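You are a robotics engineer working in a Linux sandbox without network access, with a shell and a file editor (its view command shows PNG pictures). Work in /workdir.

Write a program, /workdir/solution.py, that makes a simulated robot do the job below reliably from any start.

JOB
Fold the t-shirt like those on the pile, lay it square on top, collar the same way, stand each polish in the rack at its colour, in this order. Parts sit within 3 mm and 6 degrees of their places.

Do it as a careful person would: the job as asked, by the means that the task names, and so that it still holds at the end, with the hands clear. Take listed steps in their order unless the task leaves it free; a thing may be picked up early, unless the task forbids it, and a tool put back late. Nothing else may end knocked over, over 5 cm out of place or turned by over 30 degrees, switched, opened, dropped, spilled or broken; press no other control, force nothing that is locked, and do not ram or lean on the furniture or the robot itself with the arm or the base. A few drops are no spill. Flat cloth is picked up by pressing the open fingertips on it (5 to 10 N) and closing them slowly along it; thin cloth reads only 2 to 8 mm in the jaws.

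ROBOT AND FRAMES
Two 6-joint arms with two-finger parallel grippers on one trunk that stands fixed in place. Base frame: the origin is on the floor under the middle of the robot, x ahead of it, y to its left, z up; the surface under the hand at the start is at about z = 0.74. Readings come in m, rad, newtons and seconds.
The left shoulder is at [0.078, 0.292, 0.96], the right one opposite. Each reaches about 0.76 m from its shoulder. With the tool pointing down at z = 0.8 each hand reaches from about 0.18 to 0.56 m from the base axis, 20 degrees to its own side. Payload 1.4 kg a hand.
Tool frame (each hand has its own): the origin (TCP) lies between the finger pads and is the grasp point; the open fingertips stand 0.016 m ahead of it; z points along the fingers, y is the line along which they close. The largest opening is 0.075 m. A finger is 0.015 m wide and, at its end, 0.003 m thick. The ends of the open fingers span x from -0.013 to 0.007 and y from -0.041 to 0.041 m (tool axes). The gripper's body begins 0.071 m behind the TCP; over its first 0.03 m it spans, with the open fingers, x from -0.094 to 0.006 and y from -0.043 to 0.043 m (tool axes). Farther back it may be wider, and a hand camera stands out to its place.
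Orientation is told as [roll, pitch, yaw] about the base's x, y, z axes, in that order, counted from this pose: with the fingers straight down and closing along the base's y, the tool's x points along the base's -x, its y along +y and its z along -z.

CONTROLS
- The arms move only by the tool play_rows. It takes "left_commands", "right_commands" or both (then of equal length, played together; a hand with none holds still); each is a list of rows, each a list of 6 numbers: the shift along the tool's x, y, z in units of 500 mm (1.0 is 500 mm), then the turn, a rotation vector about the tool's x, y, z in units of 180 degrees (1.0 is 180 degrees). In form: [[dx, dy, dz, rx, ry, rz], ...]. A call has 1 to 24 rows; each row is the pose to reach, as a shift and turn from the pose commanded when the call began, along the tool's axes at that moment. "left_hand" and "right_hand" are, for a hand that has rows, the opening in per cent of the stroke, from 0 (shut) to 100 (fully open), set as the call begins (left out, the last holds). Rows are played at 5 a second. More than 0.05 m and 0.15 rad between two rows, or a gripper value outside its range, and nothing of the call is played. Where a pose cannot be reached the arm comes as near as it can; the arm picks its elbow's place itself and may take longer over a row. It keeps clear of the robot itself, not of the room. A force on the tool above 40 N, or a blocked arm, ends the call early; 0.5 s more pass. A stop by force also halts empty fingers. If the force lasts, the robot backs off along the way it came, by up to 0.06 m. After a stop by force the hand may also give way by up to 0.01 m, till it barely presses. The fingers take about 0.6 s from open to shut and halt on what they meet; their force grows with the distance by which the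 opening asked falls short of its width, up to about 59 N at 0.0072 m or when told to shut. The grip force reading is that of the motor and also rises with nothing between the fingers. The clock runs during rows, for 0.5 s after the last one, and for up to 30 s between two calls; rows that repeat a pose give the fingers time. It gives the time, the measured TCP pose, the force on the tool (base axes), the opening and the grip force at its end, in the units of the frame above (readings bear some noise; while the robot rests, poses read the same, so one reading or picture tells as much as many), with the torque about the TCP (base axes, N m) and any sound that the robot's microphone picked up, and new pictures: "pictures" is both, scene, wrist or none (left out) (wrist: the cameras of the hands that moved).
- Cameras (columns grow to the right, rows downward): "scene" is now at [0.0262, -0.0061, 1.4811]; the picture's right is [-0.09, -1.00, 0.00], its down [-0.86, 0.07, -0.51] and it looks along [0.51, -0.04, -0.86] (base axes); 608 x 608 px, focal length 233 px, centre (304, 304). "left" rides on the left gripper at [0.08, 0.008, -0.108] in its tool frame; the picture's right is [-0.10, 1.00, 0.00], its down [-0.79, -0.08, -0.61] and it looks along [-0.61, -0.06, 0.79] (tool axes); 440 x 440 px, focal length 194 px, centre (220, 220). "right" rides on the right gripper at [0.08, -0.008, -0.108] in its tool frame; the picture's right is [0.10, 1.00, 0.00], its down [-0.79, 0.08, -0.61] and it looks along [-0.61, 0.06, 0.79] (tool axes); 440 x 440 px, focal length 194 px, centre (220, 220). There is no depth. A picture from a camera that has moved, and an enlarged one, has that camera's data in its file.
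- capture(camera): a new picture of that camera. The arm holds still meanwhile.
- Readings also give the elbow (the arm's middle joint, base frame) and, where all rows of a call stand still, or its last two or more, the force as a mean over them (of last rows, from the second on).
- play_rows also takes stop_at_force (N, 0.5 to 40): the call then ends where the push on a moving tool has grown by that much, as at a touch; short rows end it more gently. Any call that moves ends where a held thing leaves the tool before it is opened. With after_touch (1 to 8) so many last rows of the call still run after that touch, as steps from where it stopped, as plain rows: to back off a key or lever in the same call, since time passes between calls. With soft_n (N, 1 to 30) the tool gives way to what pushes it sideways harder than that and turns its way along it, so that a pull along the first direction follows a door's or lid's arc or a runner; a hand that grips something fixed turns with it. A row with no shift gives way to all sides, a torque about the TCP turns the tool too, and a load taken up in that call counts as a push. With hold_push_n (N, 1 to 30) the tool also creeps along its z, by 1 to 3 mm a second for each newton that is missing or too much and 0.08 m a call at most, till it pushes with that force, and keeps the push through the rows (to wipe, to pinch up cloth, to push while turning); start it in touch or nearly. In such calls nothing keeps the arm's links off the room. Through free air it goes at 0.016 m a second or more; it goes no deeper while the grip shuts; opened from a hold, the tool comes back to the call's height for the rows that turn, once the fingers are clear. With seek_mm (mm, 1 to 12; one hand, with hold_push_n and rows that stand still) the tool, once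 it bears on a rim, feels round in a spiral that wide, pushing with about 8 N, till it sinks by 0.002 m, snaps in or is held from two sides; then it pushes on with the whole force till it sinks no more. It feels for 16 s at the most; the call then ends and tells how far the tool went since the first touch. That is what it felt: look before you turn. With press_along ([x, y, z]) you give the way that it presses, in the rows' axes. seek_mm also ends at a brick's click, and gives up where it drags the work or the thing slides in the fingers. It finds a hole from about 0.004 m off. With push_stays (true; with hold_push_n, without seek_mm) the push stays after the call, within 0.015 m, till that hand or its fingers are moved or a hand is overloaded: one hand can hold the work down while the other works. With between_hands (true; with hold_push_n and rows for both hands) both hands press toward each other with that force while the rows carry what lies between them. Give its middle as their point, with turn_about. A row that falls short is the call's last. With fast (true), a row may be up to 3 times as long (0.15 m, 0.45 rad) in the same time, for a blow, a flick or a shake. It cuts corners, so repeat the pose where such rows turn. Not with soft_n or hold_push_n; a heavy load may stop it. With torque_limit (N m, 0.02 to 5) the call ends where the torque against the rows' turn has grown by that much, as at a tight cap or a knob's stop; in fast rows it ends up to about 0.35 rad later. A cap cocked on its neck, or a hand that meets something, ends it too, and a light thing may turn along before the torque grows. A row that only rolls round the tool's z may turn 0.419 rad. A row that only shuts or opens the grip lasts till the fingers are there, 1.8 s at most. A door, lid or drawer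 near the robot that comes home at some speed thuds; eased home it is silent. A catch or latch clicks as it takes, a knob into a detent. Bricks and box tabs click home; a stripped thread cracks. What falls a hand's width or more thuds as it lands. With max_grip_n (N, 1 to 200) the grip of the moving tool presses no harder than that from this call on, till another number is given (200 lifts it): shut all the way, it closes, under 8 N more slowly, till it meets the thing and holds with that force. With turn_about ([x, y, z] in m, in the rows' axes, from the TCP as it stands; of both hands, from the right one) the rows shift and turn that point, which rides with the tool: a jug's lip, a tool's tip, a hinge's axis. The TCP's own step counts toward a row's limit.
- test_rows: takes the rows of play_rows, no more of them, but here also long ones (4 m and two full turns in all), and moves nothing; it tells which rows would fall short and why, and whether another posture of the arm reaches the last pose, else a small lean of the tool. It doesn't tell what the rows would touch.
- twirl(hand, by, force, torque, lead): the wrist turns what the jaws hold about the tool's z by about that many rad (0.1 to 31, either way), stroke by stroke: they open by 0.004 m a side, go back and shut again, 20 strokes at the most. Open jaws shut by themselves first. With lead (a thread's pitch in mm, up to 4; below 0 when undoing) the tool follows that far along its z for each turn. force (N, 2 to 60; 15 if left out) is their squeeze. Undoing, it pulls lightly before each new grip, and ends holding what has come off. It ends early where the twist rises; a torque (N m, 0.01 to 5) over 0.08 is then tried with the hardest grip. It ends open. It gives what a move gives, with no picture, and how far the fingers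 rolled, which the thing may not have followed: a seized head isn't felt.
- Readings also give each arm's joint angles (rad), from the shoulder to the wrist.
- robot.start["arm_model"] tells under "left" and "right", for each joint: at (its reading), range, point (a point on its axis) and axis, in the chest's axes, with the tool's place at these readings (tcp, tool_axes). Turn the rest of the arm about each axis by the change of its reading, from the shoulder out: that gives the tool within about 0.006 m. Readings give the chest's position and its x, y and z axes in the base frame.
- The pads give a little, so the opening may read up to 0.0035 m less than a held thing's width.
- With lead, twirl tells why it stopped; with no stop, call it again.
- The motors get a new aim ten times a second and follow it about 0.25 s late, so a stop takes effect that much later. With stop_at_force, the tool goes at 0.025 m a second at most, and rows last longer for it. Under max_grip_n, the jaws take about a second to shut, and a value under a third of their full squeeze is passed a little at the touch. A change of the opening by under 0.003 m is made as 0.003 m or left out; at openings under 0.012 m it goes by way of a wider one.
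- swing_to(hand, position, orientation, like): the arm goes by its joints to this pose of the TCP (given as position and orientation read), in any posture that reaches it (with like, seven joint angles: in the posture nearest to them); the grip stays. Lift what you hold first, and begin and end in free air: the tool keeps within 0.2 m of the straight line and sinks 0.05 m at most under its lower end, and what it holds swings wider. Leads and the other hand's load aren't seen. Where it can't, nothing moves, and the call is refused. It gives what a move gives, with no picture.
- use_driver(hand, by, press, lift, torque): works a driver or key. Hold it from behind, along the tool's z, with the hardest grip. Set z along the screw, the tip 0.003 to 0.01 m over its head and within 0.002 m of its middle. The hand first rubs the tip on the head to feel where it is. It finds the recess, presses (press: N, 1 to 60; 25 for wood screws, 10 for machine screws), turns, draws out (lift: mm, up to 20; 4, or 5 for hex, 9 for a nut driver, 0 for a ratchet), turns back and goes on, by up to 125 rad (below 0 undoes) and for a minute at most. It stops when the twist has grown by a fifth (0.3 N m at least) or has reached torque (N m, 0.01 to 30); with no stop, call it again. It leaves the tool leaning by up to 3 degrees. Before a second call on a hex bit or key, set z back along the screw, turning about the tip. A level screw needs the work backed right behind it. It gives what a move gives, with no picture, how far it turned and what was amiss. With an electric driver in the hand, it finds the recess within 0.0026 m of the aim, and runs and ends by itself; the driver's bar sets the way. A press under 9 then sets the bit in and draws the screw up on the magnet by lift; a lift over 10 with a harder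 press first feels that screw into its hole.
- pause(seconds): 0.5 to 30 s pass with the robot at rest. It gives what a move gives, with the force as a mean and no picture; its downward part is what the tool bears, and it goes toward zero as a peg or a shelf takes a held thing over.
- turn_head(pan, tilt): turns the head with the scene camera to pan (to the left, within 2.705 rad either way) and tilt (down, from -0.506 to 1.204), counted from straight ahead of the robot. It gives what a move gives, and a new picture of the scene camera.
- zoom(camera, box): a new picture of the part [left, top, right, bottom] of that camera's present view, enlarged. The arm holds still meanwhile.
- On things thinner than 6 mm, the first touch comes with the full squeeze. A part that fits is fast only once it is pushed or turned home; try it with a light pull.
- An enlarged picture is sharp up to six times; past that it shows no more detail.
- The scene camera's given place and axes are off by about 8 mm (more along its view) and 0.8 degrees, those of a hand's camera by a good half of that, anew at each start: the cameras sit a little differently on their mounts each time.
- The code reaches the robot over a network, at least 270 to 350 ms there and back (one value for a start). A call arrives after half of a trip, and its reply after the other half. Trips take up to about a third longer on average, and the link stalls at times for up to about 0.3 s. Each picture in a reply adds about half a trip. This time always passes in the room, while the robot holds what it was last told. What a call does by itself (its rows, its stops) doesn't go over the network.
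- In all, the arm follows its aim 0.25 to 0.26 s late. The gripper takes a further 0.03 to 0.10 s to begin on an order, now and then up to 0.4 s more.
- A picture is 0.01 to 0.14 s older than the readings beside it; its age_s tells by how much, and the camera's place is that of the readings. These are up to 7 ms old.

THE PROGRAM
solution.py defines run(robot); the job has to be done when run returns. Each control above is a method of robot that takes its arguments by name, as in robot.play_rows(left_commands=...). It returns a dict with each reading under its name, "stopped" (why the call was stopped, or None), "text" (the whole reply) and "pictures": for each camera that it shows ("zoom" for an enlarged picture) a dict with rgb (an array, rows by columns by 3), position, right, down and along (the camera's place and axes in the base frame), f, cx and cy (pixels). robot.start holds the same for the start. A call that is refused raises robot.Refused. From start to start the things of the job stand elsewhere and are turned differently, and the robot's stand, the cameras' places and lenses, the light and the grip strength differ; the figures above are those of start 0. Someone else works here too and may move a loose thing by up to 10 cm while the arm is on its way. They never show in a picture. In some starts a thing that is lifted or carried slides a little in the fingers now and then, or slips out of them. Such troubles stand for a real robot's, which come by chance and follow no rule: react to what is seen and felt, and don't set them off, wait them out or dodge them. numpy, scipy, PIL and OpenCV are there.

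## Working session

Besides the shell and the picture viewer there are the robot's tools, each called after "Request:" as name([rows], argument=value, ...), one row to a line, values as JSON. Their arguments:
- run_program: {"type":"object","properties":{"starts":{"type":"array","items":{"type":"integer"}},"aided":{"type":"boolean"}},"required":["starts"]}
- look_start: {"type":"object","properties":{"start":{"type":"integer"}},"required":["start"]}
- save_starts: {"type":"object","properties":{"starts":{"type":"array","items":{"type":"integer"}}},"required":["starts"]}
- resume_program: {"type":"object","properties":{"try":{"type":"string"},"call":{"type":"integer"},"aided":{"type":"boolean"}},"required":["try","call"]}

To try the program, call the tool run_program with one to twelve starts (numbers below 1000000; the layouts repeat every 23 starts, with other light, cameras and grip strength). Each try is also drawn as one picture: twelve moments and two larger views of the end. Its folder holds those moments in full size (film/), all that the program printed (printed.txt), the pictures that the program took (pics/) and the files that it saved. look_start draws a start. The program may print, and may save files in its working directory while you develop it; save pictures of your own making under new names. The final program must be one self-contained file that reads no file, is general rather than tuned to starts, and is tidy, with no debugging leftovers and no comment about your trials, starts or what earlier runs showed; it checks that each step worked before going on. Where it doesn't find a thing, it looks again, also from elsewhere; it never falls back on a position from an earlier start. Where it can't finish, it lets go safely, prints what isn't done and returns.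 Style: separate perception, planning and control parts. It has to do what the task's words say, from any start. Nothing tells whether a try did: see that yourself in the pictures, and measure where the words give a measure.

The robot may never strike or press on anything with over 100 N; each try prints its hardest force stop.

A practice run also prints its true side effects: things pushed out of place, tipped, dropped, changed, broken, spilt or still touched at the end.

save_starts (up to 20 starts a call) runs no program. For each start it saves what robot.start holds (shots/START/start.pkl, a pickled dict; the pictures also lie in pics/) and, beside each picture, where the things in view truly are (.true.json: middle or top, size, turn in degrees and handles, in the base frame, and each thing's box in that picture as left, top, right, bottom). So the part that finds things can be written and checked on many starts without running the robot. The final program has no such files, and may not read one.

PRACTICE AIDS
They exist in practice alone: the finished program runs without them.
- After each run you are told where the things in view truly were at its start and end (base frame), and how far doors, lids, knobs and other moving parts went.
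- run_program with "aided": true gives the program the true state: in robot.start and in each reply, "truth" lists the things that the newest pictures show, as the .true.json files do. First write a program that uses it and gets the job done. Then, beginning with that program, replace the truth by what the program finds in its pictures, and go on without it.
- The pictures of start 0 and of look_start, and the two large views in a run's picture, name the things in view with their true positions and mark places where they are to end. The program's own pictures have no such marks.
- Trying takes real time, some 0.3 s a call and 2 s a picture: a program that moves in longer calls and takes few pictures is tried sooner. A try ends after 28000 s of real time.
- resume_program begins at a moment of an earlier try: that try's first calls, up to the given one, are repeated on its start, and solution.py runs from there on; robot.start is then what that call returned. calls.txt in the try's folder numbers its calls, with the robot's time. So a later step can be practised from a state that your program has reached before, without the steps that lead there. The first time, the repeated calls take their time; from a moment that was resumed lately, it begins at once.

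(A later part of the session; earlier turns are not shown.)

```bash
cd /workdir && cat src/e_job.py src/e_polish.py src/e_run.py
```

```text
# ======================================================================================
# The job
# ======================================================================================
class Folder:
    """Folds the shirt onto the pile."""
    PRESS, LAYER = 8, 0.0016

    def __init__(self, arms, head):
        self.arms, self.head = arms, head
        self.shirt = self.half = self.mark = self.pile = self.home = None
        self.loaded = self.neat = False

    def find_shirt(self):
        """Measures the flat shirt, and gives the picture that shows it."""
        middle = (0.5, -0.14)
        for picture in self.head.looks(middle, 0.42):
            with contextlib.suppress(Trouble):
                self.shirt = Shirt(picture, find_garment(picture, middle, (0.36, 0.4), CLOTH_TOP))
                log('SHIRT', self.shirt.frame, self.shirt.width, self.shirt.length)  #DBG
                if abs(self.shirt.length - 2 * PILE_LENGTH) < 0.06:
                    return picture
        raise Trouble("no flat shirt is in sight")

    def calibrate_arm(self, hand, target):
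        """Learns an arm's errors by looking at the flat shirt with its camera. Tells whether its views agree."""
        shots = []
        for place, heading, tilt, towards in CALIBRATION_VIEWS[hand]:
            self.arms.travel({hand: self.arms.models[hand].nearest(place, attitude(heading, tilt * unit(towards)))})
            self.arms.stay([hand], pictures="wrist")
            shots.append((self.arms.reading(hand), self.arms.reply["pictures"][hand]))
        self.arms.park(hand)
        colour = table_colour(shots[0][1])
        model, agreement = calibrated(hand, [(reading, Picture(data, colour)) for reading, data in shots], target)
        log('CAL', hand, agreement, np.degrees(model.error[:6]).round(1), (1000 * model.error[6:]).round())  #DBG
        self.arms.models[hand], self.arms.colours[hand] = model, colour
        return agreement > 0.45

    def calibrate(self):
        picture = self.find_shirt()
        for _ in range(3):
            target, before = Target(picture, self.shirt), self.shirt.frame
            agreed = all([self.calibrate_arm(hand, target) for hand in HANDS])
            picture = self.find_shirt()
            if agreed and self.shirt.frame.near(before, 0.005, 1.5):
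                return
        raise Trouble("the hands' cameras do not agree with the head's")

    def hover(self, fold, points):
        """Brings the open fingers to just over the cloth. If cloth has left these points meanwhile, they go back."""
        poses = fold.pinch()
        above = {hand: self.arms.models[hand].nearest(*raised(pose, 0.1)) for hand, pose in poses.items()}
        self.arms.travel(above, {hand: raised(pose, 0.025) for hand, pose in poses.items()}, opening=fold.OPENING)
        if not has_moved(self.head.look(points[:, :2].mean(0), 0.38), points):
            return True
        self.arms.travel(above)
        self.arms.park(*HANDS)
        return False

    def layers(self, hand):
        """How many layers of cloth a hand has pinched up, judged by its gap as that would be at a full squeeze."""
        return (self.arms.gap(hand) - 0.00003 * (58 - self.arms.squeeze(hand))) / self.LAYER

    def pinch(self, fold, wanted, needed):
        """Pinches the cloth up with both hands; a hand that has fewer layers than wanted tries again.
        Gives the heights at which the fingertips seemed to be when they first bore on the cloth."""
        hands, heights = HANDS, {}
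        for attempt in range(3):
            poses = {hand: fold.pinch()[hand] for hand in hands}
            if attempt:
                self.arms.stay(hands, 2, opening=0.028)
                self.arms.follow({hand: [raised(self.arms.pose(hand), 0.025)] for hand in hands})
                self.arms.follow({hand: [raised(poses[hand], 0.025)] * 3 for hand in hands}, opening=fold.OPENING)
            self.arms.press(poses, self.PRESS + 2 * attempt)
            heights = heights or {hand: self.arms.pose(hand)[0][2] for hand in HANDS}
            log('PRESSED', {h: (1000 * (self.arms.pose(h)[0] - poses[h][0])).round() for h in poses})  #DBG
            self.arms.stay(hands, opening=0.0, max_grip_n=7)
            self.arms.stay(hands, opening=0.0, max_grip_n=200)
            self.arms.stay(hands, 2)
            log('LAYERS', {h: round(self.layers(h), 2) for h in HANDS})  #DBG
            hands = [hand for hand in HANDS if self.layers(hand) < wanted]
            if not hands or attempt == 2:
                break
            fold.vary(hands)
        if any(self.layers(hand) < needed for hand in HANDS):
            raise Trouble("the shirt could not be pinched up")
        return heights

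    def lay_down(self, fold, step):
        """Lifts the pinched shirt, lays it down and lets go."""
        lifted = self.arms.follow(fold.lift(), 0.04) and self.arms.stay(HANDS, 3)
        held = all(self.arms.gap(hand) > 0.0008 for hand in HANDS)
        log('HANGS', lifted, {h: round(self.layers(h), 2) for h in HANDS})  #DBG
        if isinstance(fold, SideFold): self.head.look((0.45, -0.4), 0.5)  #DBG
        self.arms.follow(fold.lay(), step)
        self.arms.stay(HANDS, 2, opening=0.028)
        if not self.arms.follow(fold.leave(), 0.03):
            self.arms.rise(HANDS, 0.17)
        if not held:
            raise Trouble("the shirt slipped out of the fingers")

    def fold_in_half(self):
        for _ in range(3):
            self.find_shirt()
            fold = HalfFold(self.arms.models, self.shirt, HALF_FOLD_PLACE)
            if self.hover(fold, self.shirt.points):
                break
        else:
            raise Trouble("the shirt does not stay in its place")
        for hand, height in self.pinch(fold, 1.4, 0.6).items():
            self.arms.models[hand].short += np.clip(TABLE + self.LAYER / 2 - height, -0.01, 0.01)
        self.lay_down(fold, 0.04)
        self.find_half()

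    def find_half(self):
        """Measures the half-folded shirt and checks it."""
        self.arms.park(*HANDS)
        middle = HALF_FOLD_PLACE.origin
        for picture in self.head.looks(middle, 0.36):
            snap(picture, 'a_half', HALF_FOLD_PLACE, 0.748, 0.3)  #DBG
            with contextlib.suppress(Trouble):
                self.half = HalfFolded(picture, find_garment(picture, middle, (0.36, 0.3), HalfFolded.TOP), self.shirt)
                log('HALF', self.half.frame, self.half.likeness, self.half.length)  #DBG
                if self.half.likeness > 0.6 and abs(self.half.length - PILE_LENGTH) < 0.05:
                    return
        raise Trouble("the shirt does not lie folded in half")

    def search_pile(self):
        """Looks for the pile all over its side of the table."""
        self.arms.park("right")
        middle = Frame((0.45, -0.5), 0)
        for picture in self.head.looks(middle.origin, 0.36):
            pile = self.mark.find(picture, middle, 0.2, 180)
            log('SEARCH', pile, self.mark.likeness)  #DBG
            if pile:
                return pile
        raise Trouble("the pile is not in sight")

    def view_pile(self, place):
        return self.arms.look("right", view_of(self.arms.models["right"], place, 0.33, 100))

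    def find_pile(self, expected):
        """Looks down on the pile with the right hand's camera."""
        for _ in range(3):
            picture = self.view_pile(expected.to_base(self.mark.offset))
            pile = self.mark.find(picture, expected, 0.07, 36)
            log('PILE', pile, 'expected', expected, self.mark.likeness)  #DBG
            if pile and length(pile.origin - expected.origin) < 0.05:
                return pile
            expected = pile or self.search_pile()
        return expected

    def push(self, push):
        """One push at the pile. Gives where that should have left it."""
        model, start, reached = self.arms.models["right"], raised(push.clear[0], push.lift), 0
        self.arms.travel({"right": model.nearest(*raised(start, 0.11))}, {"right": raised(start, 0.018)},
                         opening=push.opening)
        self.arms.follow({"right": [start]}, 0.0065)
        if self.arms.pose("right")[0][2] < start[0][2] + 0.012:
            reached = self.arms.shove("right", push.poses, push.lift)
            RECORD[-1][3]['push'] = push.poses, push.opening, self.pile.row, self.plan  #DBG
            self.arms.follow({"right": [model.nearest(*raised(push.clear[reached], 0.008))]}, 0.018)
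        log('REACHED', reached, len(push.poses) - 1)  #DBG
        self.arms.rise(["right"], 0.13)
        return push.outcomes[reached]

    def slide_pile(self, berth):
        """Pushes the pile into a berth. Gives how far off it ends, as a share of the leeway."""
        keep_out = None if self.loaded else self.half.frame.moved(-PILE_LENGTH / 2 - 0.01)
        pusher = Pusher(self.arms.models["right"], self.loaded, self.shirt.frame.origin[0] - 0.03, keep_out)
        for _ in range(9):
            push = berth.miss(self.pile.row) >= 1 and pusher.next_push(self.pile, berth)
            if not push:
                break
            log('PLAN', *pusher.last_plan); self.plan = pusher.last_plan  #DBG
            self.pile = self.find_pile(self.push(push))
            pusher.learn(push, self.pile)
        return berth.miss(self.pile.row)

    def fetch_pile(self):
        self.mark = PileMark(self.shirt.pattern, PILE_TOP - 0.003, PILE_PRINT)
        self.home = self.pile = self.find_pile(self.search_pile())
        if self.slide_pile(Berth(PILE_STAGE, STAGE_LEEWAY)) > 1.5:
            raise Trouble("the pile did not get to where both hands reach it")

    def fold_onto_pile(self):
        for attempt in range(3):
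            if attempt:
                self.pile = self.find_pile(self.pile)
            self.find_half()
            fold = SideFold(self.arms.models, self.half, self.pile)
            if self.hover(fold, np.r_[self.half.points, pile_points(self.pile)]):
                break
        else:
            raise Trouble("the shirt or the pile does not stay in its place")
        self.pinch(fold, 2.5, 1.4)
        self.loaded = True
        self.lay_down(fold, 0.03)
        self.arms.park("left")
        self.inspect()

    def inspect(self):
        """Checks the folded shirt, and learns where its print lies on the pile."""
        expected = self.pile.to_base(PILE_PRINT)
        picture = self.view_pile(expected)
        keep('laid', self, picture, pile=self.pile.row, truth=self.arms.reply.get('truth')); snap(picture, 'c_laid', self.pile, 0.795, 0.2)  #DBG
        place = (find_emblems(picture, expected, 0.12, LAID_TOP) + [self.pile.origin])[0]
        pattern = print_pattern(picture, Frame(place, self.pile.angle), LAID_TOP)
        self.mark = PileMark(pattern, LAID_TOP, self.pile.to_local(place))
        self.neat = lies_neatly(picture, self.pile, self.shirt)
        if not self.neat:
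            raise Trouble("the shirt does not lie neatly on the pile")

    def return_pile(self):
        if self.home is None:
            return
        miss = self.slide_pile(Berth(self.home, HOME_LEEWAY))
        picture = self.view_pile(self.pile.to_base(self.mark.offset))
        self.arms.park("right")
        snap(picture, 'd_top', self.pile, 0.795, 0.2); snap(self.head.look(self.pile.origin, 0.23), 'd_end', self.pile, 0.795, 0.2)  #DBG
        if miss > 2:
            raise Trouble("the pile did not get back to its place")
        if self.neat and not lies_neatly(picture, self.pile, self.shirt):
            raise Trouble("the shirt has shifted on the pile")


class Racker:
    """Moves the polishes with the left hand. Each is known by the number of its hole."""
    SQUEEZE, SHIRT_REACH = 40, 0.18

    def __init__(self, arms, head):
        self.arms, self.head = arms, head
        self.rack = self.colours = self.reacher = None
        self.feet, self.seated, self.levels = {}, set(), []

    def views(self):
        """Pictures of the polishes' side of the table, the head's and then the hand's, while they are asked for."""
        self.arms.park("left")
        yield from self.head.looks(POLISH_AREA[0].origin, 0.36)
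        for place, heading in POLISH_VIEWS:
            yield self.arms.look("left", self.arms.models["left"].nearest(place, attitude(heading)))

    def take_stock(self, picture, rack):
        if self.colours is None:
            self.colours = rack.colours
        self.rack, self.reacher = rack, Reacher(self.arms.models["left"], rack)
        self.feet = bottles_by_colour(picture, rack, self.colours)
        if len(self.feet) == len(HOLES):
            self.seated = {hole for hole in self.seated if rack.covers(self.feet[hole])}
        self.feet.update({hole: rack.seats[hole] for hole in self.seated})
        log('SURVEY', self.rack.frame, self.rack.likeness, self.seated, {int(h): f.round(3) for h, f in self.feet.items()})  #DBG

    def survey(self):
        """Finds the rack and the bottles. It looks on till all are in the rack or one is seen that is not."""
        found = False
        for picture in self.views():
            rack = Rack(picture, self.rack and self.rack.frame)
            if rack.likeness > 0.45:
                self.take_stock(picture, rack)
                found = True
                if len(self.seated) == len(HOLES) or len(self.feet) > len(self.seated):
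                    break
        if not found:
            raise Trouble("the rack is not in sight")

    def others(self, hole):
        return [foot for other, foot in self.feet.items() if other != hole]

    def holding(self):
        return 0.01 < self.arms.gap("left") < 0.018

    def see_bottle(self, guess, reaches):
        """A picture from the hand's camera, a bottle's pose within reach of a guess, and the share found of it."""
        picture = self.arms.look("left")
        bottle, _ = fit_bottle(picture, guess, reaches)
        close_up = self.arms.close_up("left", bottle[0] + 0.022 * UP, 0.035)
        keep('see', self, picture, close=close_up, guess=guess, first=bottle, reaches=reaches, tool=self.arms.pose('left'), truth=self.arms.reply.get('truth'))  #DBG
        return picture, *refit_bottle(close_up, bottle)

    def take(self, hole, move):
        """Picks a bottle up by its cap. Gives how it sits in the hand, or None if it was not there."""
        foot = self.feet[hole]
        pose = Reacher.pose(foot, move.pick, move.lean)
        self.arms.travel({"left": raised(pose, Reacher.CARRY)}, {"left": raised(pose, 0.04)}, opening=Reacher.OPENING)
        _, bottle, share = self.see_bottle((foot, np.eye(3)), (0.022, 0.022, 0))
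        log('PRE', hole, (1000 * (bottle[0] - foot)).round(1), round(share, 2))  #DBG
        if share > 0.55:
            pose = Reacher.pose(bottle[0] + Reacher.GRIP_HEIGHT * (bottle[1][:, 2] - UP), move.pick, move.lean)
            self.arms.follow({"left": [raised(pose, 0.02), raised(pose, -0.001)]}, 0.012)
            self.arms.stay(["left"], opening=0.0, max_grip_n=self.SQUEEZE)
        load = Load(self.arms.pose("left"), bottle)
        if not self.holding():
            self.arms.stay(["left"], opening=Reacher.OPENING)
        self.arms.follow({"left": [raised(pose, Reacher.CARRY)]}, 0.02)
        return load if self.holding() else None

    def bring(self, load, move, height):
        """Carries the bottle till it hangs at a height over its goal. Gives the tool's axes there."""
        pose = load.hand(move.goal, Reacher.pose(move.goal, move.put, move.lean)[1])
        self.arms.travel({"left": raised(pose, Reacher.CARRY)}, {"left": raised(pose, height)})
        return pose[1]

    def sight(self, load):
        """A picture from the hand's camera, and how the bottle sits in the hand now."""
        picture, bottle, share = self.see_bottle(load.bottle(self.arms.pose("left")), (0.012, 0.012, 0.012))
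        log('HELD', round(share, 2), 'moved', (1000 * (bottle[0] - load.bottle(self.arms.pose('left'))[0])).round(1), 'tilt', np.degrees(bottle[1][:2, 2]).round(1))  #DBG
        return picture, Load(self.arms.pose("left"), bottle) if share > 0.4 else load

    def let_go(self):
        here = self.arms.pose("left")
        self.arms.follow({"left": [raised(here, -0.004)] * 2})
        self.arms.stay(["left"], 2, opening=Reacher.RELEASE)
        self.arms.follow({"left": [raised(here, 0.03), raised(here, Reacher.CARRY)]}, 0.016)

    def set_down(self, load, move):
        """Stands the bottle on the table."""
        axes = self.bring(load, move, 0.02)
        _, load = self.sight(load)
        pose = load.hand(move.goal, load.upright(axes))
        self.arms.follow({"left": [pose] + [self.reacher.arm.pressing(pose, -1.5 * UP, move.goal)] * 2}, 0.006)
        log('SET', (1000 * (load.bottle(self.arms.pose('left'))[0] - move.goal)).round(1))  #DBG
        self.let_go()

    def sight_rack(self, picture, hole, load):
        """The rack's pose as the hand's camera sees it, or None. Its level is best known from when it was empty."""
        hand = self.arms.pose("left")
        guess = flat_pose(self.rack.frame, np.median(self.levels or [RACK_TOP]))
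        rack, share = fit_rack(picture, guess, hiding(hand, [load.bottle(hand)[0]] + self.others(hole)),
                               0.0015 if self.levels else 0.0075)
        log('SIGHT', hole, 'rack', (1000 * (rack[0] - guess[0])).round(1), round(share, 2)); SHOTS[-1].update(rack_pose=rack, hole=hole)  #DBG
        if share > 0.7:
            self.levels.append(rack[0][2])
        return rack if share > 0.5 else None

    def work_in(self, load, rim, axes, direction):
        """One try at the hole. Tells whether the bottle is in."""
        def depth_after(poses):
            self.arms.follow({"left": [(place + off / 2, turn) for place, turn in poses]})
            o = load.bottle(self.arms.pose('left'))[0] - rim; log('STAGE', len(poses), (1000 * np.r_[Frame((0, 0), direction).to_local(o), o[2]]).round(1))  #DBG
            return rim[2] - load.bottle(self.arms.pose("left"))[0][2]

        scoop = load.scoop(self.reacher.arm, rim, axes, direction)
        off = self.arms.settle("left", scoop.above)
        if depth_after(scoop.gentle) < 0.004 and depth_after(scoop.harder) < 0.002:
            return False
        return depth_after(scoop.righting) > 0.006 and self.holding()

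    def insert(self, hole, load, move):
        """Works the bottle into its hole and lets go. If it does not go in, it is lifted clear and kept hold of."""
        axes = self.bring(load, move, 0.032)
        for swerve in (0, 0, 40, -40):
            if not self.holding():
                break
            picture, load = self.sight(load)
            rack, axes = self.sight_rack(picture, hole, load), load.upright(axes)
            if rack is None:
                break
            rim = rim_of(rack, hole)
            if self.work_in(load, rim, axes, move.put + 180 + swerve):
                log('TRY IN')  #DBG
                self.let_go()
                self.seated.add(hole)
                return
            log('TRY RIM')  #DBG
            out = [raised(self.arms.pose("left"), 0.014), load.hand(rim + 0.022 * UP, axes)]
            self.arms.follow({"left": out}, 0.008)
        self.arms.follow({"left": [load.hand(move.goal + Reacher.CARRY * UP, axes)]}, 0.02)

    def put_back(self, hole, load, move):
        """Stands a bottle that did not go in on the table again."""
        self.survey()
        spot = self.reacher.free_spot(move.goal, self.others(hole))
        self.set_down(load, move._replace(goal=spot, put=self.reacher.arm.bearing(spot)))

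    def move_aside(self, hole):
        """Takes a bottle to a free spot. Tells whether there was a way."""
        spot = self.reacher.free_spot(self.feet[hole], self.others(hole))
        move = self.reacher.move(self.feet[hole], spot, self.others(hole))
        log('ASIDE', hole, move)  #DBG
        load = move and self.take(hole, move)
        if load:
            self.set_down(load, move)
        return bool(move)

    def clear_the_way(self):
        """Stands aside the bottles that the shirt would sweep over."""
        for _ in range(2 * len(HOLES)):
            self.survey()
            near = [hole for hole, foot in self.feet.items()
                    if foot[1] < self.SHIRT_REACH and not self.rack.covers(foot)]
            if not any(self.move_aside(hole) for hole in sorted(near, key=lambda hole: self.feet[hole][0])):
                return

    def fill(self):
        """Fills the rack from its far side on."""
        tries = collections.Counter()
        while True:
            self.survey()
            waiting = [hole for hole in self.feet if hole not in self.seated and tries[hole] < 3]
            if not waiting:
                break
            waiting.sort(key=lambda hole: -length(self.rack.seats[hole] - self.reacher.arm.waist))
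            moves = ((hole, self.reacher.move(self.feet[hole], self.rack.seats[hole], self.others(hole)))
                     for hole in waiting)
            hole, move = next((pair for pair in moves if pair[1]), (min(waiting, key=tries.__getitem__), None))
            log('MOVE', hole, move)  #DBG
            tries[hole] += 1
            if move is None:
                self.move_aside(hole)
            elif load := self.take(hole, move):
                self.insert(hole, load, move)
                if self.holding():
                    self.put_back(hole, load, move)
        if len(self.seated) < len(HOLES):
            raise Trouble(f"only {len(self.seated)} of {len(HOLES)} polishes stand in the rack")


def attempt(arms, goal, *steps):
    """Does steps in order and tells whether all of them worked. If one fails, the hands let go and leave."""
    try:
        for step in steps:
            step()
    except (Trouble, arms.robot.Refused, ValueError, IndexError) as trouble:
        log(traceback.format_exc())  #DBG
        print(f"Not done: {goal} ({trouble}).")
        arms.withdraw()
        return False
    print(f"Done: {goal}.")
    return True


def run(robot):
    arms = Arms(robot)
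    head = Head(robot)
    folder, racker = Folder(arms, head), Racker(arms, head)
    if not attempt(arms, "getting ready", lambda: arms.park(*HANDS), head.face_table, folder.calibrate):
        print("Not done: the shirt is not folded and the polishes are not in the rack.")
        return
    attempt(arms, "making room for the shirt", racker.clear_the_way)
    attempt(arms, "folding the shirt onto the pile", folder.fold_in_half, folder.fetch_pile, folder.fold_onto_pile)
    attempt(arms, "leaving the pile in its place", folder.return_pile)
    attempt(arms, "standing the polishes in the rack", racker.fill)
```

```bash
cd /workdir && cat src/d_control.py src/c_polish.py src/dbg.py x12.py; ls runs | tail -5; ls runs/$(ls runs | tail -1)
```

```text
# ======================================================================================
# Control
# ======================================================================================
LONGEST_ROW, WIDEST_ROW, ROWS_A_CALL = 0.046, 0.14, 24


class Arms:
    """Moves the hands through true poses and keeps track of what they were last told."""

    def __init__(self, robot):
        self.robot, self.reply = robot, robot.start
        self.models = {hand: Arm(hand) for hand in HANDS}
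        self.told = {hand: self.reading(hand) for hand in HANDS}
        self.colours = {}

    def reading(self, hand):
        axes = Rotation.from_euler("xyz", self.reply[hand + "_orientation"]).as_matrix() @ TOOL_DOWN
        return np.array(self.reply[hand + "_position"]) + TIP * axes[:, 2], axes

    def pose(self, hand):
        return self.models[hand].true(self.reading(hand))

    def aim(self, hand):
        return self.models[hand].true(self.told[hand])

    def gap(self, hand):
        return self.reply[hand + "_finger_gap"]

    def squeeze(self, hand):
        return self.reply[hand + "_finger_force"]

    def rows(self, hand, readings):
        start, frame = backed(self.told[hand], TIP)
        return [np.r_[frame.T @ (backed(reading, TIP)[0] - start) / 0.5,
                      Rotation.from_matrix(frame.T @ reading[1]).as_rotvec() / np.pi].tolist() for reading in readings]

    def play(self, readings, opening=None, **options):
        """One call, with one row for each pose as the arms read it. Tells whether it ran to its end."""
        for hand in readings:
            options[hand + "_commands"] = self.rows(hand, readings[hand])
            if opening is not None:
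                options[hand + "_hand"] = float(np.clip(100 * opening / FULL_OPENING, 0, 100))
        self.reply = self.robot.play_rows(**options)
        done = not self.reply["stopped"] and "out of reach" not in self.reply["text"]
        if not done:
            self.reply = self.robot.pause(seconds=1.0)
        for hand in readings:
            self.told[hand] = readings[hand][-1] if done else self.reading(hand)
        return done

    def between(self, way, step):
        """Fills in a way of poses for one hand or two, so that no row is too long."""
        rows = {hand: [self.told[hand]] for hand in way}
        for poses in zip(*way.values()):
            goals = {hand: self.models[hand].reading(pose) for hand, pose in zip(way, poses)}
            legs = {hand: (goals[hand][0] - rows[hand][-1][0], turn_between(rows[hand][-1][1], goals[hand][1]))
                    for hand in way}
            count = int(np.ceil(max(1e-6, *(max(length(shift) / step, length(turn) / WIDEST_ROW,
                                                (length(shift) + TIP * length(turn)) / 0.0495)
                                            for shift, turn in legs.values()))))
            for hand, (shift, turn) in legs.items():
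                place, axes = rows[hand][-1]
                rows[hand] += [(place + shift * i / count, turned(axes, turn * i / count)) for i in range(1, count + 1)]
        return {hand: rows[hand][1:] for hand in way}

    def follow(self, way, step=LONGEST_ROW, opening=None, pictures=None, **options):
        """Goes straight from pose to pose. Tells whether it got to the last one."""
        rows = self.between(way, step)
        count = len(next(iter(rows.values())))
        for first in range(0, count, ROWS_A_CALL):
            if pictures and first + ROWS_A_CALL >= count:
                options["pictures"] = pictures
            part = {hand: rows[hand][first:first + ROWS_A_CALL] for hand in rows}
            if not self.play(part, opening if first == 0 else None, **options):
                return False
        return True

    def swing(self, starts, goals):
        """The way from starts to goals on which the arms turn about their upright axes. It begins and ends gently."""
        waists = {hand: self.models[hand].waist for hand in goals}
        ends = {hand: (posture(waists[hand], *starts[hand]), posture(waists[hand], *goals[hand])) for hand in goals}

        def way(shares):
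            return {hand: [pose_of(waists[hand], start + (end - start) * share) for share in shares]
                    for hand, (start, end) in ends.items()}

        pace = max(max(length(a[0] - b[0]) / LONGEST_ROW, length(turn_between(a[1], b[1])) / WIDEST_ROW)
                   for poses in way(np.linspace(0, 1, 9)).values() for a, b in zip(poses, poses[1:]))
        rising = np.minimum(np.arange(1, int(8.5 * pace) + 5), 4)
        speeds = np.minimum(rising, rising[::-1])
        return way(speeds.cumsum() / speeds.sum())

    def travel(self, *legs, opening=None):
        """Swings through free air to one set of poses after the other; if two hands get stuck, one at a time."""
        def go(legs):
            starts = {hand: self.aim(hand) for hand in legs[0]}
            ways = [self.swing(*pair) for pair in zip([starts, *legs], legs)]
            return self.follow({hand: sum((way[hand] for way in ways), []) for hand in starts}, opening=opening)

        for _ in range(3):
            if go(legs):
                return
            for hand in legs[0]:
                go([{hand: legs[0][hand]}])
        raise Trouble("an arm could not get to where it was sent")

    def stay(self, hands, rows=1, opening=None, **options):
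        return self.play({hand: [self.told[hand]] * rows for hand in hands}, opening, **options)

    def settle(self, hand, pose):
        """Goes slowly to a pose. Gives by how much it had to aim sideways of it for the soft arm to get there."""
        self.follow({hand: [pose] * 3}, 0.006)
        off = (pose[0] - self.pose(hand)[0]) * (1, 1, 0)
        if not 0.0015 < length(off) < 0.008:
            return np.zeros(3)
        self.follow({hand: [(pose[0] + off, pose[1])] * 3})
        return off

    def press(self, poses, force):
        """Brings the fingertips down on whatever lies at poses and bears on it with force (N)."""
        bearing_down = {hand: [self.models[hand].pressing(pose, -force * UP)] * 4 for hand, pose in poses.items()}
        self.follow({hand: [raised(pose, 0.005), raised(pose, -0.006)] + bearing_down[hand]
                     for hand, pose in poses.items()}, step=0.02)

    def shove(self, hand, poses, lift):
        """Pushes through poses a few at a time, and varies the lift of its aim so that the fingertips keep their
        height. Gives the last pose that it got to: it stops where they catch on the table or climb on the load."""
        for last in [*range(0, len(poses) - 1, 3), len(poses) - 1]:
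            part = poses[max(0, (last - 1) // 3 * 3 + 1):last + 1]
            if not self.follow({hand: [raised(pose, lift) for pose in part]}, 0.017):
                return max(0, last - 2)
            short = poses[last][0] - self.pose(hand)[0]
            log('SHORT', (1000 * short).round(1), round(1000 * lift, 1))  #DBG
            if short[2] < -0.008:
                return last
            lift = np.clip(lift + short[2] * (0.7 if short[2] < 0 else 0.2), -0.008, 0.008)
        onward = normalised((poses[-1][0] - poses[-2][0]) * (1, 1, 0))
        if short @ onward > 0.004:
            self.follow({hand: [raised((poses[-1][0] + min(short @ onward, 0.015) * onward, poses[-1][1]), lift)]})
        return last

    def level_with(self, hand, height):
        """The pose straight over or under the hand at a height over the table."""
        place, axes = self.aim(hand)
        return self.models[hand].nearest(at_height(place[:2], TABLE + height), axes, 0.49)

    def rise(self, hands, height):
        self.travel({hand: self.level_with(hand, height) for hand in hands})

    def look(self, hand, pose=None):
        """A picture from the hand's camera, taken at a pose or where the hand is."""
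        if pose:
            self.travel({hand: pose})
        self.stay([hand], pictures="wrist")
        return self.view(hand, self.reply["pictures"][hand])

    def close_up(self, hand, point, reach):
        """An enlarged picture from the hand's camera of what is within reach of a point."""
        view = self.view(hand, self.reply["pictures"][hand])
        half = int(np.clip(view.focal * reach / length(point - view.position), 30, 220))
        column, row = np.clip(view.pixels(point), half, view.rgb.shape[0] - half).astype(int).tolist()
        reply = self.robot.zoom(camera=hand, box=[column - half, row - half, column + half, row + half])
        return self.view(hand, reply["pictures"]["zoom"])

    def view(self, hand, data):
        picture = Picture(data, self.colours[hand])
        return picture.corrected(self.models[hand].camera_error(self.reading(hand), picture.position))

    def park(self, *hands):
        self.travel({hand: self.models[hand].nearest(*PARKED[hand]) for hand in hands})

    def withdraw(self):
        """Sets down whatever the hands hold, lets go of it and takes them out of the way."""
        holding = [hand for hand in HANDS if self.squeeze(hand) > 5 and self.gap(hand) > 0.0008]
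        if holding:
            with contextlib.suppress(Trouble, self.robot.Refused):
                self.follow({hand: [self.level_with(hand, 0.036)] for hand in holding}, 0.015)
            self.stay(holding, 3, opening=0.028)
        for hand in HANDS:
            with contextlib.suppress(Trouble, self.robot.Refused):
                self.rise([hand], max(0.17, self.pose(hand)[0][2] - TABLE))
                self.park(hand)


class Head:
    """Takes pictures of the table with the head camera."""
    DIRECTIONS = ((-0.15, 1.05), (0.2, 0.95), (-0.5, 0.95))

    def __init__(self, robot):
        self.robot = robot
        self.colour = self.error = self.whole = None

    def face_table(self):
        self.turn(*self.DIRECTIONS[0])

    def turn(self, pan, tilt):
        data = self.robot.turn_head(pan=pan, tilt=tilt)["pictures"]["scene"]
        self.colour = table_colour(data)
        self.error = head_camera_error(Picture(data, self.colour))
        self.whole = Picture(data, self.colour).corrected(self.error)

    def look(self, middle, reach):
        """An enlarged picture of the table within reach of a place."""
        pixels = self.whole.pixels(at_height(np.asarray(middle) + reach * unit(np.arange(0, 360, 30)), TABLE + 0.02))
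        size = self.whole.rgb.shape[0]
        half = int(min(np.ptp(pixels, axis=0).max(), size) / 2)
        column, row = np.clip((pixels.min(0) + pixels.max(0)) / 2, half, size - half).astype(int).tolist()
        reply = self.robot.zoom(camera="scene", box=[column - half, row - half, column + half, row + half])
        return Picture(reply["pictures"]["zoom"], self.colour).corrected(self.error)

    def looks(self, middle, reach):
        """Pictures of a place with the head turned this way and that, for as long as they are asked for."""
        yield self.look(middle, reach)
        for direction in self.DIRECTIONS[::-1]:
            self.turn(*direction)
            yield self.look(middle, reach + 0.04)



class Reacher:
    """Plans how the left hand holds a bottle by its cap: leaning enough to reach, and clear of other things."""
    OPENING, RELEASE, GRIP_HEIGHT, PAD, CARRY = 0.04, 0.025, 0.045, np.array([-0.001, 0.0, -0.01]), 0.075
    LEANS, TURNS, SPAN = np.arange(14, 59, 2.0), np.arange(-100, 101, 10.0), 0.503
    SIDING = Frame((0.4, 0.35), 0), 0.09, 0.1
    CAMERA = np.array([(x, 0.0, -0.11) for x in (0.0, 0.02, 0.04)]
                      + [LENS + (0.79 * up + 0.61 * back, 0.008 + y, 0.61 * up - 0.79 * back)
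                         for up in (-0.022, 0, 0.022) for y in (-0.022, 0, 0.022) for back in (-0.002, 0.026)])

    def __init__(self, arm, rack):
        self.arm, self.rack = arm, rack

    @classmethod
    def pose(cls, base, heading, lean):
        """The hand's pose on a bottle that stands at base."""
        axes = attitude(heading, np.asarray(lean)[..., None] * unit(heading))
        return base + cls.GRIP_HEIGHT * UP - axes @ cls.PAD, axes

    def clearance(self, place, axes, opening, bottles):
        """How far the hand keeps from the table, the rack and the bottles that stand at these places."""
        fingers = [(x, side * min(opening / 2 + 0.003 + 0.34 * back, 0.043), -back)
                   for back in np.arange(0, 0.12, 0.015)
                   for x in (0.007, -0.001 - 0.3 * back, -0.009 - 0.65 * back) for side in (-1, 1)]
        points = place[..., None, :] + np.r_[fingers, self.CAMERA] @ np.swapaxes(axes, -1, -2)
        outside = (abs(self.rack.frame.to_local(points)) - RACK_SIZE / 2).max(-1)
        room = 0.008 + np.minimum(points[..., 2] - TABLE, np.maximum(outside, points[..., 2] - RACK_TOP))
        for bottle in bottles:
            radius = np.where(points[..., 2] > TABLE + 0.04, CAP_RADIUS, BOTTLE_RADIUS)
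            room = np.minimum(room, np.maximum(length(points[..., :2] - bottle[:2]) - radius,
                                               points[..., 2] - TABLE - BOTTLE_HEIGHT))
        return room.min(-1)

    def headings(self, base, opening, others):
        """For each lean the best heading of the hand at a bottle's place, and what it costs."""
        leans, turns = np.meshgrid(self.LEANS, self.TURNS, indexing="ij")
        headings = self.arm.bearing(base) + turns
        place, axes = self.pose(base, headings, leans)
        room = self.clearance(place, axes, opening, others)
        if self.rack.covers(base):
            scooping = self.pose(base + 0.007 * UP, headings, leans + Load.TILT)
            room = np.minimum(room, self.clearance(*scooping, opening, others))
        costs = 0.002 * abs(turns) + 60 * np.maximum(0, 0.018 - room)
        usable = room > 0.007
        for height, span in ((0, self.SPAN), (0.035, self.SPAN), (self.CARRY, self.SPAN + 0.006)):
            usable &= self.arm.reaches(place + height * UP, axes, span)
        costs[~usable] = np.inf
        return headings[np.arange(len(leans)), costs.argmin(1)], costs.min(1)

    def move(self, source, goal, others):
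        """The cheapest way to take a bottle from source to goal, or None."""
        picks, pick_costs = self.headings(source, self.OPENING, others)
        puts, put_costs = self.headings(goal, self.RELEASE, others)
        costs = pick_costs + put_costs + 0.012 * self.LEANS
        best = costs.argmin()
        return Move(costs[best], self.LEANS[best], picks[best], puts[best], goal) if costs[best] < np.inf else None

    def free_spot(self, source, others):
        """A place on the table that is clear of the shirt, the rack and the other bottles."""
        spots = grid(*self.SIDING, 0.01).reshape(-1, 2)
        room = np.min([length(spots - foot[:2]) for foot in others] + [0.4 * length(spots - self.rack.frame.origin)], 0)
        return at_height(spots[np.argmax(np.minimum(room, 0.1) - 0.02 * length(spots - source[:2]))], TABLE)


Move = collections.namedtuple("Move", "cost lean pick put goal")


class Load:
    """How a bottle sits in the hand: its foot and axes, in the tool's axes."""
    TILT, SHORT = 7, 0.004

    def __init__(self, hand, bottle):
        self.foot, self.axes = (bottle[0] - hand[0]) @ hand[1], hand[1].T @ bottle[1]

    def bottle(self, hand):
        return hand[0] + hand[1] @ self.foot, hand[1] @ self.axes

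    def hand(self, foot, axes):
        """The pose with these axes in which the bottle's foot is at a place."""
        return foot - axes @ self.foot, axes

    def upright(self, axes):
        """The tool's axes, turned if the bottle is clearly aslant in them."""
        tilt = np.cross(axes @ self.axes[:, 2], UP)
        return turned(axes, tilt * (1 - 0.02 / length(tilt))) if length(tilt) > 0.035 else axes

    def scoop(self, arm, rim, axes, direction):
        """Poses that work the bottle into a hole. From above it, the tilted foot dips in with its low edge
        and is drawn against the hole's wall, which centres it: gently, then harder. Last it is righted."""
        def step(short, tilt, swerve, pull, push):
            way = at_height(unit(direction + swerve), 0.0)
            foot = rim - short * self.SHORT * way
            pose = self.hand(foot, turned(axes, np.radians(tilt * self.TILT) * np.cross(UP, way)))
            return arm.pressing(pose, pull * way - push * UP, foot)

        def draw(first, last):
            return [step(max(0, 1 - pull), 1, 35 * np.sin(2 * np.pi * t), pull, 0.9)
                    for t, pull in zip(np.linspace(1 / 7, 1, 7), np.linspace(first, last, 7))]

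        dip = [step(1, 1, 0, 0, push) for push in (0, 0.5, 0.9)]
        righting = [step(0, 1 - t, 0, 0.8 * (1 - t), 1 + 1.5 * t) for t in (0.25, 0.5, 0.75, 1, 1)]
        return Scoop(raised(dip[0], 0.007), dip + draw(0.2, 0.9), draw(1.1, 1.8), righting)


Scoop = collections.namedtuple("Scoop", "above gentle harder righting")


# ---------------------------------------------------------------- debugging wrapper (never in the final file)
import pickle, sys, traceback, time
np.set_printoptions(precision=4, suppress=True, linewidth=200)
def log(*a):
    with open('log.txt', 'a') as f: print(*a, file=f)
Frame.__repr__ = lambda s: f'F({s.origin[0]:.4f},{s.origin[1]:.4f},{s.angle:.1f})'
RECORD = []; LIMIT = [1e9]
_play = Arms.play
def play(s, poses, opening=None, **o):
    if s.reply['clock'] > LIMIT[0]: raise KeyboardInterrupt
    done = _play(s, poses, opening, **o); r = s.reply
    f = sys._getframe(1)
    while f.f_code.co_name in ('follow', 'travel', 'stay', 'press', 'park', 'look', 'settle'): f = f.f_back
    tag = f'{f.f_code.co_name}:{f.f_lineno}'
    for h in poses:
        p, R = s.reading(h); cp, cR = poses[h][-1]
        log(f"{r['clock']:6.1f} {tag} {h[0]}{len(poses[h])} p", np.round(s.pose(h)[0], 3), 'err', np.round(1000 * (p - cp)).astype(int), 'rot', np.round(np.degrees(turn_between(cR, R))).astype(int),
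            'F', np.round(r[h + '_ft_force']).astype(int), 'gap', round(1000 * r[h + '_finger_gap'], 1), round(r[h + '_finger_force']), r['stopped'] or '')
    std = ('clock', 'left_', 'right_', 'chest', 'head pan', 'left joints allow', 'right joints allow', 'truth', 'pictures', 'stops so far')
    extra = [l for l in r['text'].split('\n') if not l.startswith(std)]
    if extra: log('    TEXT', extra)
    if o.get('pictures'):
        for t in r.get('truth', []):
            if t['name'].startswith('folded') and f.f_code.co_name not in ('take', 'sight', 'stand'): log('   truth', t['centre'], t['yaw'] + 90)
        if f.f_code.co_name in ('view_pile', 'pat', 'edges'): log('   rel', rel(r.get('truth', [])))
    RECORD.append((tag, {h: poses[h][-1] for h in poses}, {h: s.models[h].error for h in HANDS}, {k: v for k, v in r.items() if k not in ('text',)}))
    return done
Arms.play = play
LOOKS = []
_look = Head.look
def look(s, *a):
    z = s.robot.zoom
    class R:
        def zoom(self, **k):
            r = z(**k); self.r = r; return r
    real, s.robot = s.robot, R()
    try: p = _look(s, *a)
    finally: rr, s.robot = s.robot, real
    LOOKS.append((sys._getframe(1).f_code.co_name, rr.r['pictures']['zoom'], s.colour, s.error, rr.r.get('truth', []), rr.r.get('clock')))
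    for t in rr.r.get('truth', []):
        if t['name'].startswith('folded'): log('   truth', t['centre'], t['yaw'] + 90)
    return p
Head.look = look
SHOTS = []
def plain(p): return dict(rgb=np.clip(p.rgb * 150, 0, 255).round().astype(np.uint8), position=p.position, right=p.axes[0], down=p.axes[1], along=p.axes[2], f=p.focal, cx=p.centre[0] + 0.5, cy=p.centre[1] + 0.5)
def keep(tag, job, picture, **more):
    SHOTS.append(dict(tag=tag, picture=plain(picture), hand=job.arms.pose('left'), clock=job.arms.reply['clock'], **{k: plain(v) if isinstance(v, Picture) else v for k, v in more.items()}))
def calibrate_left(arms, f):
    target = Target(f.find_shirt(), f.shirt); hand = 'left'; shots = []
    for place, heading, tilt, towards in CALIBRATION_VIEWS[hand]:
        arms.travel({hand: arms.models[hand].nearest(place, attitude(heading, tilt * unit(towards)))})
        arms.stay([hand], pictures="wrist"); shots.append((arms.reading(hand), arms.reply["pictures"][hand]))
    colour = table_colour(shots[0][1])
    arms.models[hand], agreement = calibrated(hand, [(reading, Picture(data, colour)) for reading, data in shots], target); arms.colours[hand] = colour
def dump(**more):
    pickle.dump(dict(shots=SHOTS, record=RECORD, looks=LOOKS, **more), open('record.pkl', 'wb'))
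def snap(picture, name, frame, z, reach):
    g = frame.to_base(np.stack(np.mgrid[reach:-reach:400j, reach:-reach:400j], -1))
    im = np.clip(np.nan_to_num(picture.colours(at_height(g, z))) * [230, 200, 160], 0, 255).astype(np.uint8).copy()
    for a in (-1, 1):
        for b in (-1, 1): cv2.circle(im, (int(200 - b * 0.1075 / reach * 200), int(200 - a * 0.122 / reach * 200)), 2, (255, 0, 0), -1)
    cv2.imwrite(name + '.png', im[..., ::-1])
def variant(robot, starts):
    for i, s in enumerate(starts):
        if abs(robot.start['left_position'][0] - KEYS[s][0]) + abs(robot.start['left_position'][1] - KEYS[s][1]) < 0.002: return i
    return 0
def test(arms, way):
    r = arms.robot.test_rows(**{h + '_commands': arms.rows(h, way[h]) for h in way})
    return [l for l in r['text'].split('\n') if not l.startswith(('clock', 'left_', 'right_', 'chest', 'head pan', 'truth', 'pictures'))]
def rel(tr):
    sl = sorted([t for t in tr if t['name'].startswith('folded')], key=lambda t: t['centre'][2]); sh = [t for t in tr if t['name'] == 'green t-shirt']
    if not sl or not sh or sh[0]['centre'][2] < 0.76: return ''
    top = Frame(sl[-1]['centre'], sl[-1]['yaw'] + 90); sh = sh[0]
    f = lambda p: np.round(1000 * np.r_[top.to_local(p), p[2] - 0.782]).astype(int).tolist()
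    return dict(c=f(sh['centre']), corners=sorted(f(p) for p in sh['corners']), neck=f(sh['neck']) if 'neck' in sh else None, top=round(1000 * (sh['top_z'] - 0.782)), open=sh['lies_open'])
def pat(f, fold):
    f.arms.stay(['right'], pictures='wrist')
    poses = fold.over_pile(0.075, 0.02)
    f.arms.follow(by_hand([fold.over_pile(0.075, h) for h in (0.11, 0.07)]), opening=0.04)
    f.arms.follow({h: [p] + [f.arms.models[h].pressing(p, -3 * UP)] * 3 for h, p in poses.items()}, 0.015)
    f.arms.follow(by_hand([fold.over_pile(0.075, h) for h in (0.03, 0.05, 0.08, 0.12)]), 0.025)
def edges(f):
    for i, (a, l) in enumerate(((0.11, 0.1), (-0.125, -0.105))):
        picture = f.view_pile(f.pile.point(a, l)); keep('edge', f, picture, pile=f.pile.row, truth=f.arms.reply.get('truth')); snap(picture, f'e_edge{i}', f.pile, 0.79, 0.2)
_run = run
def run(robot):
    LIMIT[0] = 1000
    try: _run(robot)
    except BaseException: log(traceback.format_exc()); print(traceback.format_exc()[-300:])
    dump()
038_start3031
038_start3032
038_start3033
038_start3034
038_start3035
a_half.png
c_laid.png
calls.txt
d_end.png
d_top.png
film
film.png
log.txt
pics
printed.txt
record.pkl
solution.py
```

```bash
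cd /workdir && cat mont.py; ls runs/038_start3026/pics | head -20; python3 mont.py 2 600 runs/038_start3026/pics/003_scene.png runs/038_start3026/pics/035_zoom.png runs/038_start3026/pics/038_zoom.png runs/038_start3026/pics/154_zoom.png; ls -la m.png
```

```text
import sys
from PIL import Image, ImageDraw
import os
def mont(files,out,cols=3,size=None):
    ims=[Image.open(f).convert('RGB') for f in files]
    if size: ims=[i.resize((size,int(size*i.height/i.width)),Image.LANCZOS) for i in ims]
    w=max(i.width for i in ims);h=max(i.height for i in ims)
    rows=(len(ims)+cols-1)//cols
    M=Image.new('RGB',(w*min(cols,len(ims)),h*rows))
    for k,(i,f) in enumerate(zip(ims,files)):
        ImageDraw.Draw(i).text((3,3),f.replace('runs/','').replace('pics/',''),fill=(255,0,0))
        M.paste(i,(k%cols*w,k//cols*h))
    M.save(out)
if __name__=='__main__':
    mont(sys.argv[3:],'/workdir/m.png',int(sys.argv[1]),int(sys.argv[2]) or None)
000_left.json
000_left.png
000_right.json
000_right.png
000_scene.json
000_scene.png
003_scene.json
003_scene.png
004_zoom.json
004_zoom.png
007_left.json
007_left.png
009_left.json
009_left.png
012_left.json
012_left.png
014_left.json
014_left.png
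017_left.json
017_left.png
-rw-r--r-- 1 agent agent 1557400 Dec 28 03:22 m.png
```

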